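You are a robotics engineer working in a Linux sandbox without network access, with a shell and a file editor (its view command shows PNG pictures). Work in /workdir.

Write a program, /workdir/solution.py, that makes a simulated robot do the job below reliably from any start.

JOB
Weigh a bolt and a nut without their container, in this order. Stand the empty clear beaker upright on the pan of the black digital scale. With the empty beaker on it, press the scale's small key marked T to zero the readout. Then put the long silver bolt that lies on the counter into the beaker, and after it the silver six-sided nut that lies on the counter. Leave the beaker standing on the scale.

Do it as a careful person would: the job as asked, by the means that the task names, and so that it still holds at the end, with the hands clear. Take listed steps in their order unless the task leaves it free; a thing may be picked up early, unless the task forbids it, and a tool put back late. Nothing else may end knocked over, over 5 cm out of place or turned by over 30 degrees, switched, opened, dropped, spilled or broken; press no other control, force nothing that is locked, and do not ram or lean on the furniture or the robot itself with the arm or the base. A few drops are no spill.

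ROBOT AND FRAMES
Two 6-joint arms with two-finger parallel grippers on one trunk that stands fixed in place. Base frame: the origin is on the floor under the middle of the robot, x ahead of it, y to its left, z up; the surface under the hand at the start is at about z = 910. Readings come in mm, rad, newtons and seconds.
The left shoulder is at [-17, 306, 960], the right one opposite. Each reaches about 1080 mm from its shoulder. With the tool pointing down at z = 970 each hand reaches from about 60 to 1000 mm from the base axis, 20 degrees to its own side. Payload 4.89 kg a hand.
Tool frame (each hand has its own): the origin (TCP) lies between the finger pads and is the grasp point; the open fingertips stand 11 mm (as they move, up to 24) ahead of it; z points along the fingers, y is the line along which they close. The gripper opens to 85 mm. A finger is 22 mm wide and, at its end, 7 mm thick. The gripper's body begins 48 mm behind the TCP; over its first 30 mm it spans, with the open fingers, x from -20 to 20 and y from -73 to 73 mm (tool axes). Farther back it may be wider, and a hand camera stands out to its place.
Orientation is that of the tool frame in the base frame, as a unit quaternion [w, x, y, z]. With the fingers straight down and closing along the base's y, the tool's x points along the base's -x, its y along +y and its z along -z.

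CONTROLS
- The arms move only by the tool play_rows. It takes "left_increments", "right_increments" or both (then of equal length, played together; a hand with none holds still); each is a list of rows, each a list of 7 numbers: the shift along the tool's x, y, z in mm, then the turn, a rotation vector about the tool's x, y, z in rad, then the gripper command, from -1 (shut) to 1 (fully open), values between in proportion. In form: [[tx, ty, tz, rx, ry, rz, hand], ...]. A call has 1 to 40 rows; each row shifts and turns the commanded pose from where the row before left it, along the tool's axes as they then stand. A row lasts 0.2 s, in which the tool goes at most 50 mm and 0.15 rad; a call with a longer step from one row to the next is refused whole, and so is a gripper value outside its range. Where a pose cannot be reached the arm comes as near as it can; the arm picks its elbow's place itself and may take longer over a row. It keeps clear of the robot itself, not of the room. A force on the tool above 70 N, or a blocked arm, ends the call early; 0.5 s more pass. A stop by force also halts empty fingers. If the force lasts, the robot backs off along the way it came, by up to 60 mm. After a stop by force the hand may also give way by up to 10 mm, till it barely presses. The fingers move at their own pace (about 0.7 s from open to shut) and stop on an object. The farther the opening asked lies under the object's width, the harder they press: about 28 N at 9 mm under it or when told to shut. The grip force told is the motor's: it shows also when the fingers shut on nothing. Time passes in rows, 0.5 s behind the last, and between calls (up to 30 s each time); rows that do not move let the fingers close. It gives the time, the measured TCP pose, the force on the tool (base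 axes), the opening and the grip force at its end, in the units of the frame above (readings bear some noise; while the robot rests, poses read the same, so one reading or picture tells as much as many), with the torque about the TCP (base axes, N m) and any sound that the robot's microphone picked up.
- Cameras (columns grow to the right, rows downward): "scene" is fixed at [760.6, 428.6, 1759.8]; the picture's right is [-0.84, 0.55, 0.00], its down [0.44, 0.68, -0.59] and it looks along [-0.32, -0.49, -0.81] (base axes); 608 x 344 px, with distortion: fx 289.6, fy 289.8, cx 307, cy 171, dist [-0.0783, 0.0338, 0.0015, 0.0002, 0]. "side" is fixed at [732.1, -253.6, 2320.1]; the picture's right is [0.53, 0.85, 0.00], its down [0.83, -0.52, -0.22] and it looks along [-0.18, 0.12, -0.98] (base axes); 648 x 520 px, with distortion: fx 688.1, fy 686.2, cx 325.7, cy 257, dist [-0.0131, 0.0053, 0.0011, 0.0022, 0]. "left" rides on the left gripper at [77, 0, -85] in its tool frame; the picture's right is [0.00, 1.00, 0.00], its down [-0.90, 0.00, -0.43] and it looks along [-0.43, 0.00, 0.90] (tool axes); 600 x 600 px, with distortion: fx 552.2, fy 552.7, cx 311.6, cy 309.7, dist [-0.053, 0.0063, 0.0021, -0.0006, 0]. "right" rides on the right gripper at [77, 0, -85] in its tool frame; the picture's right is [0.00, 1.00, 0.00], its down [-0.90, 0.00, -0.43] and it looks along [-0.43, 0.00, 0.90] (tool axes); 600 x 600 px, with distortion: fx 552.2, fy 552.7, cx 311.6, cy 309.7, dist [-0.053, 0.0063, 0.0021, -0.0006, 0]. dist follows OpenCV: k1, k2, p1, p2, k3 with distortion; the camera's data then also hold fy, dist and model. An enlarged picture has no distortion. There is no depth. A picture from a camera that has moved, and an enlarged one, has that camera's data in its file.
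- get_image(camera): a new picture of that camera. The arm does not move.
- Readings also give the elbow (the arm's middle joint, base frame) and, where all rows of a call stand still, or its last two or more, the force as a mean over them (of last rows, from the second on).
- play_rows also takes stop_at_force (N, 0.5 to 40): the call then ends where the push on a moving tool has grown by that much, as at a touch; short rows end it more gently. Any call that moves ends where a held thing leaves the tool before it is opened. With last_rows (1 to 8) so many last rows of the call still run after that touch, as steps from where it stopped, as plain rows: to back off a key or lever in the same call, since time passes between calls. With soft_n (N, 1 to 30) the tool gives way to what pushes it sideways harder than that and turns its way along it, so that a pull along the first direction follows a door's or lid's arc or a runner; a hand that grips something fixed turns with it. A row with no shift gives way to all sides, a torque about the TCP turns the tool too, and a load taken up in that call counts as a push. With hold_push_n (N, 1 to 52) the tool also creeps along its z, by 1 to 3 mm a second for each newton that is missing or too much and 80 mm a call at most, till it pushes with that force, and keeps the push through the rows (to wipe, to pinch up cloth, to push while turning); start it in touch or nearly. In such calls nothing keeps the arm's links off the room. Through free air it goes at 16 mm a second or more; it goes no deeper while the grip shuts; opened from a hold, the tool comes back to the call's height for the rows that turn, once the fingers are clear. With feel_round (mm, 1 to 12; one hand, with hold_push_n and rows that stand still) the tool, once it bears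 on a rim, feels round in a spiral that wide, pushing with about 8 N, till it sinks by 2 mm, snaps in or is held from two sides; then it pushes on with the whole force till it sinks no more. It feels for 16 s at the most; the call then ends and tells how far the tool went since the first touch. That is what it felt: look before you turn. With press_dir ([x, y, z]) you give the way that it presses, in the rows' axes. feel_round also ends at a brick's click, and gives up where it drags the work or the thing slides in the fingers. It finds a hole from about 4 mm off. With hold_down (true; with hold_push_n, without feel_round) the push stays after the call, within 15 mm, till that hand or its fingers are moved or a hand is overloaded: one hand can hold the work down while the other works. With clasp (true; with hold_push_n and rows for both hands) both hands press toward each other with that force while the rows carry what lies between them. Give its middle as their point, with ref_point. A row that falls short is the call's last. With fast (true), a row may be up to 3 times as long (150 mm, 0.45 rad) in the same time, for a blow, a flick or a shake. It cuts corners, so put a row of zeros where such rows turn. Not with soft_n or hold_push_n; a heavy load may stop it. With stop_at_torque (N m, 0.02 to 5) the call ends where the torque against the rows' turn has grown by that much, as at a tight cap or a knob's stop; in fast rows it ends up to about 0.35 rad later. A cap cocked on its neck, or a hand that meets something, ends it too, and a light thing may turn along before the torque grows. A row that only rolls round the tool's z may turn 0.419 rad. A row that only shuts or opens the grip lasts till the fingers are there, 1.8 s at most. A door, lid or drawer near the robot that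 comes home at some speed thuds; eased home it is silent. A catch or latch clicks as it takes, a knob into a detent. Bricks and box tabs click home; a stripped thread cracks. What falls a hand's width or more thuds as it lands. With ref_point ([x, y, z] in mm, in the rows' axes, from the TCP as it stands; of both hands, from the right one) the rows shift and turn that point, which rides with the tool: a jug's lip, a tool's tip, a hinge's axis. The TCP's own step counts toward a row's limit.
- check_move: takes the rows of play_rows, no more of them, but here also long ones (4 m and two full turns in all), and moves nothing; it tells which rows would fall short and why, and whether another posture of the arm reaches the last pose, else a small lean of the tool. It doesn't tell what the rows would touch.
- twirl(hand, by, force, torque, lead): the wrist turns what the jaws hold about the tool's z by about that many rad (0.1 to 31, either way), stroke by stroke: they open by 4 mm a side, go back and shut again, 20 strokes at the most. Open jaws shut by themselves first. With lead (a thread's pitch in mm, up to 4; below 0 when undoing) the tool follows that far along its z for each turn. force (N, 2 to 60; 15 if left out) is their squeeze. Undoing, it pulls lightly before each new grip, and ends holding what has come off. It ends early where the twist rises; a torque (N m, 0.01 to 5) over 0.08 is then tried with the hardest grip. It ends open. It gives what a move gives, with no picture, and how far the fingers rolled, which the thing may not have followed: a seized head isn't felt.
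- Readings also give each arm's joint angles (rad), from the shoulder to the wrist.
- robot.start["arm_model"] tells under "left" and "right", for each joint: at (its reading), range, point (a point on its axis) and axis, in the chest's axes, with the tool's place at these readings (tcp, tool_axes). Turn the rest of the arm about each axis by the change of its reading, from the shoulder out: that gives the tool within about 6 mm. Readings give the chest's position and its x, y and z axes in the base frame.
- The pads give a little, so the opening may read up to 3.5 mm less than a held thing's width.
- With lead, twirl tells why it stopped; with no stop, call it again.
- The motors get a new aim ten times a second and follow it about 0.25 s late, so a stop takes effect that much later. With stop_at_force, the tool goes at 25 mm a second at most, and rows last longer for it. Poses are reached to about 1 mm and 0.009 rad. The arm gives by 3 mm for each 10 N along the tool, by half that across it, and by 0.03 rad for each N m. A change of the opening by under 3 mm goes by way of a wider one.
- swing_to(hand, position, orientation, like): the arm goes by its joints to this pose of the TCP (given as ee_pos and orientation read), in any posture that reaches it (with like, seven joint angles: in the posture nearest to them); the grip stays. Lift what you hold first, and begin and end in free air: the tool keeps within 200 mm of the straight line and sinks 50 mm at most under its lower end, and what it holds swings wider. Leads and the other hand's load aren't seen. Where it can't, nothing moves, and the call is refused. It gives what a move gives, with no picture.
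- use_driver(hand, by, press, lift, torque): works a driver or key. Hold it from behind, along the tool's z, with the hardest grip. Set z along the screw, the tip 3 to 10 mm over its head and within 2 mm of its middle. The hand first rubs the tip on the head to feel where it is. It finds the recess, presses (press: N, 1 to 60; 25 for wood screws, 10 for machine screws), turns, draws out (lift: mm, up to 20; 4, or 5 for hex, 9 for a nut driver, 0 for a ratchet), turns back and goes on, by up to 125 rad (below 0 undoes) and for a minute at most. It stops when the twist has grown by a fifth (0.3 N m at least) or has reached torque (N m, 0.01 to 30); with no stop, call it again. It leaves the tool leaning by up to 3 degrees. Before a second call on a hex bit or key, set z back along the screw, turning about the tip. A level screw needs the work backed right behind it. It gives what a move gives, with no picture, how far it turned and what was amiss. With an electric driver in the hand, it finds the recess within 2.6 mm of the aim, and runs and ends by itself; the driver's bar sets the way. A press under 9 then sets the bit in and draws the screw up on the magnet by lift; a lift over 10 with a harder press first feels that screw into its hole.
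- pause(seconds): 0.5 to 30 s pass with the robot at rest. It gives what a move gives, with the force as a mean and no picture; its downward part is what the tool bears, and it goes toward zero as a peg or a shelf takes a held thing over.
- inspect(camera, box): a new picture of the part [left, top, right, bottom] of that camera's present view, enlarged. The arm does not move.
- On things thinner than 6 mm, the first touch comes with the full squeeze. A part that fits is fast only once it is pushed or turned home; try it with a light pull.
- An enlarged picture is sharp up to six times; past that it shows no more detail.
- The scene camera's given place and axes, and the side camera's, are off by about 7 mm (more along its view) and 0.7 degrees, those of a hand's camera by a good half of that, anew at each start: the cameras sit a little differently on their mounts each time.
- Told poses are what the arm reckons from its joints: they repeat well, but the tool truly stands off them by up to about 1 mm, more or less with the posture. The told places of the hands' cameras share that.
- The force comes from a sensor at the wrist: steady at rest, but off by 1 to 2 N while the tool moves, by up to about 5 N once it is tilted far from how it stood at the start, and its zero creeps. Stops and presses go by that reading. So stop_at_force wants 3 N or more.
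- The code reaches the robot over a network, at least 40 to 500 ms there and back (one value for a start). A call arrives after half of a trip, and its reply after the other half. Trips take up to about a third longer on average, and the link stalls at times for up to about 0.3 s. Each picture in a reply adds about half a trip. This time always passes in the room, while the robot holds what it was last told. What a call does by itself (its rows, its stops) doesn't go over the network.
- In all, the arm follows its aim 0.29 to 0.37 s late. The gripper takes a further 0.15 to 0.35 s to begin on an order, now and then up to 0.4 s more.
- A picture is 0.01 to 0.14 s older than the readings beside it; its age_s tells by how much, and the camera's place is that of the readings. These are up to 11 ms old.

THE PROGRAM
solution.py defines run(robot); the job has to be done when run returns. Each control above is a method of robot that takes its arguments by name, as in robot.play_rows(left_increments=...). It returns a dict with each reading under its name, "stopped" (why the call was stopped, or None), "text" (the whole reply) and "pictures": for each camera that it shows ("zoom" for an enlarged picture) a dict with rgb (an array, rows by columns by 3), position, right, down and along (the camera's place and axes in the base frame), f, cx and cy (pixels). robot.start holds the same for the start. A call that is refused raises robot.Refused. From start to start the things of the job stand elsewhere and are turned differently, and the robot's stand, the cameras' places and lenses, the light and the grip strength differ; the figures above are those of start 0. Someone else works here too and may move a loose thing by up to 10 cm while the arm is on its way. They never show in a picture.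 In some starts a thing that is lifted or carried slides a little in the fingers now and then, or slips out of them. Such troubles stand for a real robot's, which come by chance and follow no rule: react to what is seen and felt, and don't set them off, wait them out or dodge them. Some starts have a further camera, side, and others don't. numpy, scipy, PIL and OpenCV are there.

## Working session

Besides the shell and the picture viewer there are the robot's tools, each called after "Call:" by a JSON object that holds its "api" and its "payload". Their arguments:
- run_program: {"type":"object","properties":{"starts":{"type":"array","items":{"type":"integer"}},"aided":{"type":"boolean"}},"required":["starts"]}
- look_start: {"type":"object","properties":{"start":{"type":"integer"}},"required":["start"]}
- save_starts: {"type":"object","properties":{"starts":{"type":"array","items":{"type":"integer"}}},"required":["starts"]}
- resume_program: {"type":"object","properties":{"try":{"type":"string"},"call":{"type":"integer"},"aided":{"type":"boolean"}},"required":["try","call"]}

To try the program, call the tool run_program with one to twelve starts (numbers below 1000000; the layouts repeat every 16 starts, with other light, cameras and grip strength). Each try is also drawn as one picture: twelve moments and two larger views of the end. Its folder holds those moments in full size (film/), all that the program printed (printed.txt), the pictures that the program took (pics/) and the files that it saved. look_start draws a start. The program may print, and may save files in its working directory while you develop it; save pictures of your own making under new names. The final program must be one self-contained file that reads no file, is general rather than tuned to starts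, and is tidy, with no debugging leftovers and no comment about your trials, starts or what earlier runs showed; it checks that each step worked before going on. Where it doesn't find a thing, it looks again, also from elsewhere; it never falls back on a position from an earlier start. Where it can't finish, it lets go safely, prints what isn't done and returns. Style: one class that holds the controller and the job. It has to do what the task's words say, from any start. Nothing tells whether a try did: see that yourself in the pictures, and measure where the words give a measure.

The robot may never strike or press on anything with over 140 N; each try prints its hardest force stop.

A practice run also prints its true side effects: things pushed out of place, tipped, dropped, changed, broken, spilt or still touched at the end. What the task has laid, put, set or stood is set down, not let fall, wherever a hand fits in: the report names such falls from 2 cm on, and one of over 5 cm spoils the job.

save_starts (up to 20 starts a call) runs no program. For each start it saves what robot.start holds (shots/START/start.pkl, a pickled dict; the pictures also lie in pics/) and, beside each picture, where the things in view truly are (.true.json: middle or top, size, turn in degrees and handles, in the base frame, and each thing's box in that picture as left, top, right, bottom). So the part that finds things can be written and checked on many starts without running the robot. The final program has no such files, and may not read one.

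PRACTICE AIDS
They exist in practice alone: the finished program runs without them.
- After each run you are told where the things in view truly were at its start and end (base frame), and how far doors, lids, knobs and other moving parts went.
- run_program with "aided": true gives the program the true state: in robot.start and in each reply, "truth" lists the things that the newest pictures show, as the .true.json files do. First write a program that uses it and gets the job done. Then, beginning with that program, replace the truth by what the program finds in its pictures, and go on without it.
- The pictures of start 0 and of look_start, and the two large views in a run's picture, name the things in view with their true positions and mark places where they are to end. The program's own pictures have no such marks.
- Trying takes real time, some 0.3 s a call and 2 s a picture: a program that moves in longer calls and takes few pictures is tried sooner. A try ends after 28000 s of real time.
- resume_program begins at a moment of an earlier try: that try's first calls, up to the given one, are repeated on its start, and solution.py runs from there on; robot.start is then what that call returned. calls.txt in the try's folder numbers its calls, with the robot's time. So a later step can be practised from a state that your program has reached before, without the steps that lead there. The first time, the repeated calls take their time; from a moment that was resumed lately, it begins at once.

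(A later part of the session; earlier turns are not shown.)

```bash
cd /workdir; ls runs | tail -20; wc -l dev/main.py dev/debug.py; cat runs/007_start4/printed.txt | head -60
```

```text
002_start4
003_start4
004_start1
005_start0
005_start10
005_start11
005_start12
005_start2
005_start3
005_start4
005_start5
005_start6
005_start7
005_start8
005_start9
007_start4
 1100 dev/main.py
   51 dev/debug.py
 1151 total
Done: find the scale
Trying to stand the beaker on the scale: the beaker slid in the fingers
Done: stand the beaker on the scale
Done: zero the readout
Trying to put the bolt into the beaker: the fingers missed the bolt
Trying to put the bolt into the beaker: the fingers missed the bolt
Trying to put the bolt into the beaker: the fingers missed the bolt
Trying to put the bolt into the beaker: the fingers missed the bolt
Trying to put the bolt into the beaker: the fingers missed the bolt
Trying to put the bolt into the beaker: the fingers missed the bolt
Trying to put the bolt into the beaker: the fingers missed the bolt
Trying to put the bolt into the beaker: the fingers missed the bolt
Not done: put the bolt into the beaker; put the nut into the beaker
cpu 33
```

```bash
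cd /workdir; sed -n 1,480p dev/main.py
```

```text
"""Weigh a bolt and a nut: beaker onto the scale, press T, bolt in, nut in.

Lengths are in mm and angles in rad, in the base frame. A pose is a pair
(place of the TCP, matrix whose columns are the tool's axes).
"""
import itertools

import cv2
import numpy as np
from scipy import ndimage, optimize
from scipy.spatial.transform import Rotation

# The robot.
SIDE = {"left": 1, "right": -1}
UPPER_ARM, FOREARM = 425.0, 392.0
WRIST_ASIDE, WRIST_LINK, WRIST_BEHIND = 134.0, 100.0, 242.0
CAMERA_PLACE = np.array([77.0, 0.0, -85.0])
CAMERA_SLANT = 0.445
OPEN = 85.0
FREE_STEP, CARRY_STEP, TURN_STEP = 45.0, 25.0, 0.14  # the most in one row
ROOM = 15.0  # clearance that the arm keeps where it can

# The counter, and the layers (heights over it) in which obstacles are mapped.
COUNTER = 910.0
LAYERS = np.array([0.0, 22.0, 35.0, 50.0, 70.0, 95.0, 130.0, 500.0])

# The scale. Its own axes start at the readout, x toward the pan.
SCALE_TOP = COUNTER + 18.0
SCALE_MIDDLE, SCALE_HALF, SCALE_CORNER = np.array([86.0, 0.0]), np.array([110.0, 85.0]), 18.0
PAN_MIDDLE, PAN_HALF = np.array([104.0, 0.0]), np.array([70.0, 73.0])
READOUT_HALF = np.array([12.0, 30.0])
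KEY, KEY_TOP = np.array([0.5, -55.0]), SCALE_TOP + 2.5
MARKS = np.vstack([READOUT_HALF * [(-1, -1), (-1, 1), (1, 1), (1, -1)], KEY])

# The beaker.
BEAKER_RADIUS, BEAKER_HEIGHT = 35.0, 95.0
RIM_RADIUS, RIM_HEIGHT = 34.4, 93.8  # of the dark line that the rim shows
GRIP_HEIGHT = 70.0

# Per part: the limits of its outline's length and width and of the opening that
# holds it, and how far under the rim the TCP gets before the knuckles meet the glass.
PARTS = {
    "bolt": dict(length=(37, 56), width=(3, 15), held=(3, 11), depth=18.5),
    "nut": dict(length=(11, 25), width=(5, 20), held=(4, 17), depth=17.0),
}

TRIES = 8


class Weighing:
    """The controller and the job. A step that fails raises RuntimeError and is tried again."""

    def __init__(self, robot):
        self.robot = robot
        self.readings = robot.start
        self.aim = {hand: self.pose(hand) for hand in SIDE}
        self.gap = dict.fromkeys(SIDE, OPEN)
        self.shoulder = {
            hand: np.add(robot.start["chest position"], robot.start["arm_model"][hand]["point"][0])
            for hand in SIDE}
        self.mount = {}  # hand -> measured shift and turn of its camera
        self.views = []  # the hand cameras' pictures so far
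        self.map = self.grid((650, 0), (480, 950), 3.0)
        self.clearance = None  # per layer, each map cell's distance to an obstacle
        self.front = None  # x of the counter's front edge
        self.scale = None  # x and y of the readout, and the scale's yaw
        self.things = {}  # name -> the latest sighting
        self.load = None  # what is in a hand
        self.beaker_stands = False
        self.pressed = False
        self.before = None  # the scale from above, before the next part goes in
        self.dropped = False

    # ---------------------------------------------------------------- the job

    def run(self):
        steps = [("find the scale", self.get_bearings),
                 ("stand the beaker on the scale", self.stand_beaker),
                 ("zero the readout", self.zero_readout),
                 ("put the bolt into the beaker", lambda: self.put_in("bolt")),
                 ("put the nut into the beaker", lambda: self.put_in("nut"))]
        while steps and any(self.attempt(*steps[0]) for _ in range(TRIES)):
            print("Done:", steps.pop(0)[0])
        for hand in SIDE:
            self.attempt("take the hands clear", lambda: self.park(hand))
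        if steps:
            print("Not done:", "; ".join(name for name, _ in steps))

    def attempt(self, name, step):
        """Run a step with empty hands, leave them empty, and tell whether it worked."""
        worked = True
        for action in (step, self.let_go):
            try:
                action()
            except (RuntimeError, self.robot.Refused) as trouble:
                print(f"Trying to {name}: {trouble}")
                worked = False
        return worked

    @staticmethod
    def require(condition, trouble):
        if not condition:
            raise RuntimeError(trouble)

    def get_bearings(self):
        """Look over the counter from its front, then calibrate both hand cameras on the scale."""
        if not self.views:
            for hand in SIDE:
                self.look(hand, self.robot.start)
            for hand in SIDE:
                self.park(hand)
                self.look(hand)
        for hand in SIDE:
            if hand not in self.mount:
                self.make_way_for(hand)
                self.park(hand, 220.0)
                self.look(hand)
                self.calibrate(hand)

    def stand_beaker(self):
        self.locate("beaker")
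        if not self.on_pan(self.things["beaker"]):
            self.carry_beaker(self.pick("beaker"))
            self.let_go()
            self.locate("beaker")
            self.require(self.on_pan(self.things["beaker"]), "the beaker is not on the pan")
        self.beaker_stands = True

    def zero_readout(self):
        hand = self.at_work()
        self.require(not self.shows_zero(self.look_at_readout(hand)) or self.pressed,
                     "the readout does not show the beaker's weight")
        key = np.append(self.from_scale(KEY), KEY_TOP + self.tip_ahead(0))
        self.set_gap(hand, 0.0)
        press = self.best_pose(hand, lambda axes: [key + (0, 0, 12), key], (0, 0.1))
        self.travel(hand, press)
        touched = self.move(hand, self.raised(press, -19), 1.5, stop_at_force=6)
        self.pressed = self.pressed or touched
        self.move(hand, self.raised(press, 20))
        self.require(touched, "the key was not felt")
        self.require(self.shows_zero(self.look_at_readout(hand)), "the readout is not at zero")

    def put_in(self, part):
        if not self.beaker_stands:
            self.stand_beaker()
            self.before = None
        if self.before is None:
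            self.before = self.overview()
        elif self.dropped and self.arrived(part, released_inside=False):
            return
        self.locate(part)
        hand = self.pick(part)
        self.dropped = True
        self.carry_part(hand)
        self.lower_into_beaker(hand, part)
        self.require(self.arrived(part, released_inside=True), f"the {part} does not show")

    def arrived(self, part, released_inside):
        """Compare the scale with how it was: is the part weighed now, and in the beaker?"""
        view = self.overview()
        was, now = self.glyphs(self.before), self.glyphs(view)
        weighed = (was ^ now).sum() > 0.35 * (was | now).sum()
        middle = self.things["beaker"]["place"]
        grid = self.grid(middle, 170, 0.5)
        change = self.change(self.before, view, grid, SCALE_TOP + 4)
        radius = np.linalg.norm(self.cells(grid) - middle, axis=2)
        inside = ((change > 1) & (radius < 30)).sum() * 0.5 ** 2 > 35
        if weighed and (inside or released_inside):
            self.before, self.dropped = view, False
            self.things.pop(part, None)
            return True
        for blob in self.blobs(view, grid, SCALE_TOP + 4, (change > 1) & (radius > 36), part):
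            self.things[part] = dict(blob, level=self.level_at(blob["place"]))
        return False

    def on_pan(self, beaker):
        off_middle = self.to_scale(beaker["place"]) - PAN_MIDDLE
        return beaker["level"] == SCALE_TOP and self.outside(off_middle, PAN_HALF) < -BEAKER_RADIUS

    # ---------------------------------------------------------------- handling things

    def pick(self, name):
        """Grasp a thing once it is seen to lie still under the hand. Returns the hand."""
        hover = 58.0 if name == "beaker" else 32.0
        for _ in range(TRIES):
            planned = self.things[name]
            hand, grasp, gap = self.plan_grasp(name, hover)
            self.make_way_for(hand)
            self.set_gap(hand, gap)
            self.travel(hand, self.raised(grasp, hover))
            if not self.sight(name, self.look(hand)):
                self.locate(name)
            elif self.same_place(planned, self.things[name], 2.5):
                break
        else:
            raise RuntimeError(f"the {name} is not seen lying still")
        thing = self.things[name]
        grasp = (grasp[0] + np.append(thing["place"] - planned["place"], 0), grasp[1])
        try:
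            self.close_on(hand, name, grasp)
        except RuntimeError:
            self.set_gap(hand, gap)
            self.move(hand, self.raised(grasp, hover), CARRY_STEP)
            raise
        place, axes = self.aim[hand]
        foot = axes.T @ (np.append(thing["place"], thing["level"]) - place)
        self.load = dict(name=name, hand=hand, foot=foot, width=self.width(hand))
        if name in PARTS:
            self.require(self.width(hand) < PARTS[name]["held"][1],
                         f"the {name} has to be laid in the open and taken anew")
        return hand

    def close_on(self, hand, name, grasp):
        thing = self.things[name]
        short = 0.0 if name == "beaker" else 5.0
        blocked = self.move(hand, self.raised(grasp, short), 5, stop_at_force=3.5)
        self.require(not blocked, f"the fingers met something over the {name}")
        if name in PARTS:
            self.require(self.feel_down(hand, 11), f"no surface was felt under the {name}")
            growth = self.tip_ahead(10) - self.tip_ahead(self.gap[hand])
            self.move(hand, self.raised(self.aim[hand], 1.2 + min(growth, 3.5)))
        self.sight(name, self.look(hand))
        self.require(self.same_place(thing, self.things[name], 6), f"the {name} has moved")
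        low, high = (PARTS[name]["held"][0], 50) if name in PARTS else (66, 74)
        self.set_gap(hand, 0.0 if name in PARTS else 2 * BEAKER_RADIUS - 11)
        self.require(low < self.width(hand) < high, f"the fingers missed the {name}")

    def same_place(self, first, second, tolerance):
        turned = abs(self.wrap(first["yaw"] - second["yaw"], np.pi)) * (first["length"] > 30)
        return np.linalg.norm(first["place"] - second["place"]) < tolerance and turned < 0.15

    def plan_grasp(self, name, hover):
        """Choose hand, pose and opening; in a tight spot, first map it from other sides."""
        thing = self.things[name]
        for yaw in (1.5, 2.6, -1.5, -2.6, None):
            choice, room = self.cheapest(self.grasps(name, hover))
            self.require(choice, f"the {name} is out of reach")
            if room > 6 or yaw is None or self.mapped(thing["place"], yaw):
                break
            self.look_at(np.append(thing["place"], thing["level"]), 330, [choice[0]], yaw)
        self.require(room > -2, f"the hand has no room at the {name}")
        return choice

    def mapped(self, place, yaw):
        """Whether a hand has already looked at this place from that side."""
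        return any(np.linalg.norm(view["pose"][0][:2] - place) < 100
                   and abs(self.wrap(self.yaw_of(view["pose"]) - yaw)) < 0.3 for view in self.views)

    def grasps(self, name, hover):
        """Yield (cost, hand, opening, poses to check, choice) for each way to take a thing."""
        thing = self.things[name]
        foot = np.append(thing["place"], thing["level"])
        pan = np.append(self.from_scale(PAN_MIDDLE), SCALE_TOP)
        for hand in SIDE:
            if self.arm(hand, (pan + (0, 0, 135), self.pointing_down(0, 0.1))) is None:
                continue
            for twist, pitch in itertools.product(np.radians(np.arange(0, 360, 15)),
                                                  (0, 0.17, -0.17, 0.35, -0.35)):
                axes = self.pointing_down(thing["yaw"] + twist, pitch)
                cost = (5 * self.swing(hand, (foot, axes)) + 50 * abs(pitch)
                        + 25 * (hand != self.at_work()))
                if name == "beaker":
                    grasp = (foot + (0, 0, GRIP_HEIGHT), axes)
                    poses = [grasp, self.raised(grasp, hover), (pan + (0, 0, 130), axes)]
                    spout_at_pad = abs(np.sin(twist)) > 0.8
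                    yield cost + 40 * spout_at_pad, hand, OPEN, poses, (hand, grasp, OPEN)
                    continue
                for extra, gap, shift in self.part_grips(thing, twist):
                    corner = np.array([np.clip(25 * pitch, -7, 7), 0, self.tip_ahead(gap)])
                    place = foot - axes @ (corner + (shift, 0, 0))
                    place[2] = foot[2] - (axes @ (10 * np.sign(pitch), 0, corner[2]))[2]
                    poses = [(place, axes), self.raised((place, axes), hover)]
                    if abs(corner[0] + shift) < 9 and shift * pitch >= 0:
                        yield cost + extra, hand, gap, poses, (hand, (place, axes), gap)

    def part_grips(self, thing, twist):
        """Yield (cost, opening, shift along the pad) for pads turned by twist against a part."""
        askew = abs(self.wrap(twist, thing["period"]))
        if thing["length"] < 30:
            cost, gap = 50 * askew, 30.0
        elif askew < 0.6:
            cost, gap = 100 * askew, 26.0 + 18 * askew
        elif askew > 1.5:
            cost, gap = 90.0, 62.0
        else:
            return
        for tight, shift in itertools.product((0, 8), (0, 7, -7)):
            yield cost + 1.5 * tight + 2.5 * abs(shift), gap - tight, shift

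    def carry_beaker(self, hand):
        """Carry it low and in stages, watching that it has not sunk in the fingers."""
        axes = self.aim[hand][1]
        route = self.beaker_route(hand)
        apart = self.off_scale(route) - BEAKER_RADIUS
        near, over = np.argmax(apart < 15), np.argmax(apart < -12)
        stops = {*range(40, near - 15, 40), near, over, len(route) - 1} - {0}
        sunk, here = 0.0, 0
        for stop in sorted(stops):
            foot = COUNTER + 14 if stop <= near else SCALE_TOP + 12
            height = foot + GRIP_HEIGHT + sunk
            if here == 0 or here <= near:
                self.move(hand, (np.append(route[here], height), axes), 10)
            sunk = self.beaker_sunk(hand)
            if here > near and self.aim[hand][0][2] - GRIP_HEIGHT - sunk < SCALE_TOP - 5:
                self.move(hand, (np.append(route[near], self.aim[hand][0][2]), axes), 10)
                raise RuntimeError("the beaker slid down beside the scale")
            if here <= near:
                self.require(sunk < 10, "the beaker slid in the fingers")
                height = foot + GRIP_HEIGHT + sunk
                self.move(hand, (np.append(route[here], height), axes), 10)
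            self.move(hand, (np.append(route[stop], self.aim[hand][0][2]), axes), CARRY_STEP)
            here = stop

    def beaker_route(self, hand):
        """Points 5 mm apart from the beaker to the pan, straight or round a corner."""
        (x, y, z), axes = self.aim[hand]
        goal = self.from_scale(PAN_MIDDLE)
        corners = [goal, (x - 50, y), (x, goal[1]), (x - 50, (y + goal[1]) / 2),
                   (x - 50, goal[1]), (goal[0], y)]
        options = []
        for corner in corners:
            legs = [np.linspace(a, b, int(np.linalg.norm(np.subtract(a, b)) / 5) + 1, False)
                    for a, b in (((x, y), corner), (corner, goal))]
            route = np.vstack(legs + [goal])
            poses = [(np.append(point, z + 14), axes) for point in route[:3:-4]]
            options.append((len(route) / 5, hand, self.width(hand), poses, route))
        route, room = self.cheapest(options)
        self.require(room > -2, "there is no free way to the scale")
        return route

    def beaker_sunk(self, hand):
        """How far the rim is now under where it was grasped."""
        view, place = self.look(hand), self.aim[hand][0]
        top = place[2] - GRIP_HEIGHT + RIM_HEIGHT
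        score, sunk = max((self.find_rim(view, place, 4, top - sunk)["score"], sunk)
                          for sunk in np.arange(-6.0, 44.0, 2.0))
        self.require(score > 0.15, "the beaker is not seen in the hand")
        return abs(sunk)

    def carry_part(self, hand):
        """Carry it low to the side of the scale, and only there lift it over the rim."""
        self.move(hand, self.raised(self.aim[hand], 32), 15)
        middle = self.things["beaker"]["place"]
        over = np.append(middle, SCALE_TOP + BEAKER_HEIGHT + self.tip_ahead(10) + 16)
        here = self.to_scale(self.aim[hand][0][:2]) - PAN_MIDDLE
        side = np.copysign(1, here[1])
        goal = self.best_pose(hand, lambda axes: [over], (0, 0.1), self.scale[2] - side * np.pi / 2)
        if np.linalg.norm(here) > 125:
            beside = np.append(self.from_scale(PAN_MIDDLE + (0, side * 125)), COUNTER + 58)
            if self.room(hand, (beside, goal[1])) > ROOM / 2:
                self.travel(hand, (beside, goal[1]))
        self.travel(hand, goal)

    def lower_into_beaker(self, hand, part):
        """Go in as deep as the hand fits, and open only as far as it takes to let go."""
        over = self.aim[hand]
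        for shift in (0, 6, -6):
            self.beaker_stands = (self.sight("beaker", self.look(hand))
                                  and self.on_pan(self.things["beaker"]))
            self.require(self.beaker_stands, "the beaker is no longer seen on the pan")
            offset = over[1] @ (self.load["foot"][0] / 2 + shift, 0, 0)
            over = (np.append(self.things["beaker"]["place"] - offset[:2], over[0][2]), over[1])
            self.move(hand, over, 10)
            deepest = SCALE_TOP + BEAKER_HEIGHT - PARTS[part]["depth"]
            if self.move(hand, self.raised(over, deepest - over[0][2]), 5, stop_at_force=3):
                self.move(hand, self.raised(self.aim[hand], 1.5))
            if self.aim[hand][0][2] < deepest + 6:
                self.load = None
                self.set_gap(hand, self.width(hand) + 6)
            self.move(hand, over, 15)
            if self.load is None:
                return
        raise RuntimeError(f"the {part} does not pass the rim")

    def let_go(self):
        """Set down whatever is held: the beaker where it is, a part on a free spot."""
        if self.load is None:
            return
        name, hand = self.load["name"], self.load["hand"]
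        try:
            if name in PARTS:
                self.move(hand, self.raised(self.aim[hand], 25), 15)
                spot = np.append(self.free_spot(hand), COUNTER + 50)
                self.travel(hand, self.best_pose(hand, lambda axes: [spot], (0, 0.17)))
            self.feel_down(hand, 45)
        finally:
            self.load = None
            place = self.aim[hand][0][:2]
            self.things[name] = dict(self.things[name], place=place, level=self.level_at(place))
        self.set_gap(hand, min(self.width(hand) + 16, OPEN))
        self.move(hand, self.raised(self.aim[hand], 58), 15)

    def feel_down(self, hand, depth):
        return self.move(hand, self.raised(self.aim[hand], -depth), 1.5, stop_at_force=3)

    # ---------------------------------------------------------------- looking for things

    def look(self, camera, reply=None):
        """Take a picture, free it of distortion, and keep it for the map if a hand took it."""
        picture = (reply or self.robot.get_image(camera=camera))["pictures"][camera]
        lens = np.array([[picture["f"], 0, picture["cx"]],
                         [0, picture.get("fy", picture["f"]), picture["cy"]], [0, 0, 1.0]])
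        distortion = np.array(picture.get("dist", np.zeros(5)), float)
        view = dict(camera=camera, lens=lens, place=np.array(picture["position"], float),
                    axes=np.column_stack([picture["right"], picture["down"], picture["along"]]),
                    rgb=cv2.undistort(np.asarray(picture["rgb"], np.uint8), lens, distortion))
        if camera in SIDE:
            view.update(pose=self.pose(camera), aim=self.aim[camera], gap=self.width(camera))
            self.views.append(view)
            self.classify(view)
            self.clearance = None
        return view

    def look_at(self, point, distance, hands=SIDE, yaw=None, pitches=(0, 0.2, 0.45)):
        """Bring a hand camera to that distance from a point and take a picture, if one can."""
        options = []
        for hand, turn, pitch in itertools.product(hands, np.radians(range(0, 360, 20)), pitches):
            axes = self.pointing_down((yaw or 0) + turn, pitch)
            along = axes @ (-np.sin(CAMERA_SLANT), 0, np.cos(CAMERA_SLANT))
            pose = (point - distance * along - axes @ CAMERA_PLACE, axes)
            hidden = self.distances(point - np.outer((40, 70, 100, 130), along)).min() < 8
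            cost = (4 * self.swing(hand, pose) + (4 if yaw is None else 40) * abs(self.wrap(turn))
                    + 80 * abs(pitch) + 60 * hidden + 15 * (hand != self.at_work())
                    + 0.05 * np.linalg.norm(point - self.shoulder[hand]))
            options.append((cost, hand, OPEN, [pose], (hand, pose)))
        choice, room = self.cheapest(options)
        return self.look_from(*choice) if room > ROOM / 2 else None

    def look_from(self, hand, pose):
        self.make_way_for(hand)
        self.travel(hand, pose)
        self.set_gap(hand, OPEN)
        return self.look(hand)

    def look_at_readout(self, hand):
        view = self.look_at(np.append(self.scale[:2], SCALE_TOP), 260, [hand], self.scale[2])
        self.require(view and self.find_readout(view, self.scale), "the readout is not seen")
        self.scale = view["scale"]
        return view

    def overview(self):
        """The scale from straight over the beaker, always from the same pose."""
        if self.before:
            views = [self.look_from(self.before["camera"], self.before["aim"])]
        else:
            point = np.append(self.things["beaker"]["place"], SCALE_TOP + BEAKER_HEIGHT)
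            views = (self.look_at(point, 215, [hand], self.scale[2] + turn, [-CAMERA_SLANT])
                     for hand in SIDE for turn in np.pi / 2 * SIDE[hand] * np.array([-1, 0, 1]))
        for view in views:
            if view and self.find_readout(view, self.scale):
                return view
        raise RuntimeError("the readout is not seen from above")

    def calibrate(self, hand):
        """Find how the camera sits on the hand, from views of the readout and the key."""
        for guess in self.scale_guesses():
            first = self.look_at(np.append(guess[:2], SCALE_TOP), 360, [hand])
            if first and self.find_readout(first, guess):
                break
        else:
            raise RuntimeError("the scale is not seen")
        self.scale, views = first["scale"], [first]
        point = np.append(self.from_scale(KEY / 3), SCALE_TOP)
        for yaw in np.array([1.0, -1.0, 0.5, -0.5]) * SIDE[hand]:
            view = self.look_at(point, 245, [hand], yaw)
            if view and self.find_readout(view, self.scale):
                views.append(view)
            if len(views) == 3:
                break
        self.require(len(views) == 3, "the readout is seen from too few sides")

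        def misfit(values):
            mount, marks = values[:6], values[6:8] + MARKS @ self.turn(values[8]).T
            errors = [mount[:3] / 5, mount[3:] / 0.008]
            for view in views:
                off = np.vstack([self.to_plane(view, view["marks"][:4], SCALE_TOP, mount),
                                 self.to_plane(view, view["marks"][4:], KEY_TOP, mount)]) - marks
                errors += [off.mean(axis=0) / 0.5, (off - off.mean(axis=0)).ravel() / 0.3]
            return np.concatenate(errors)
```

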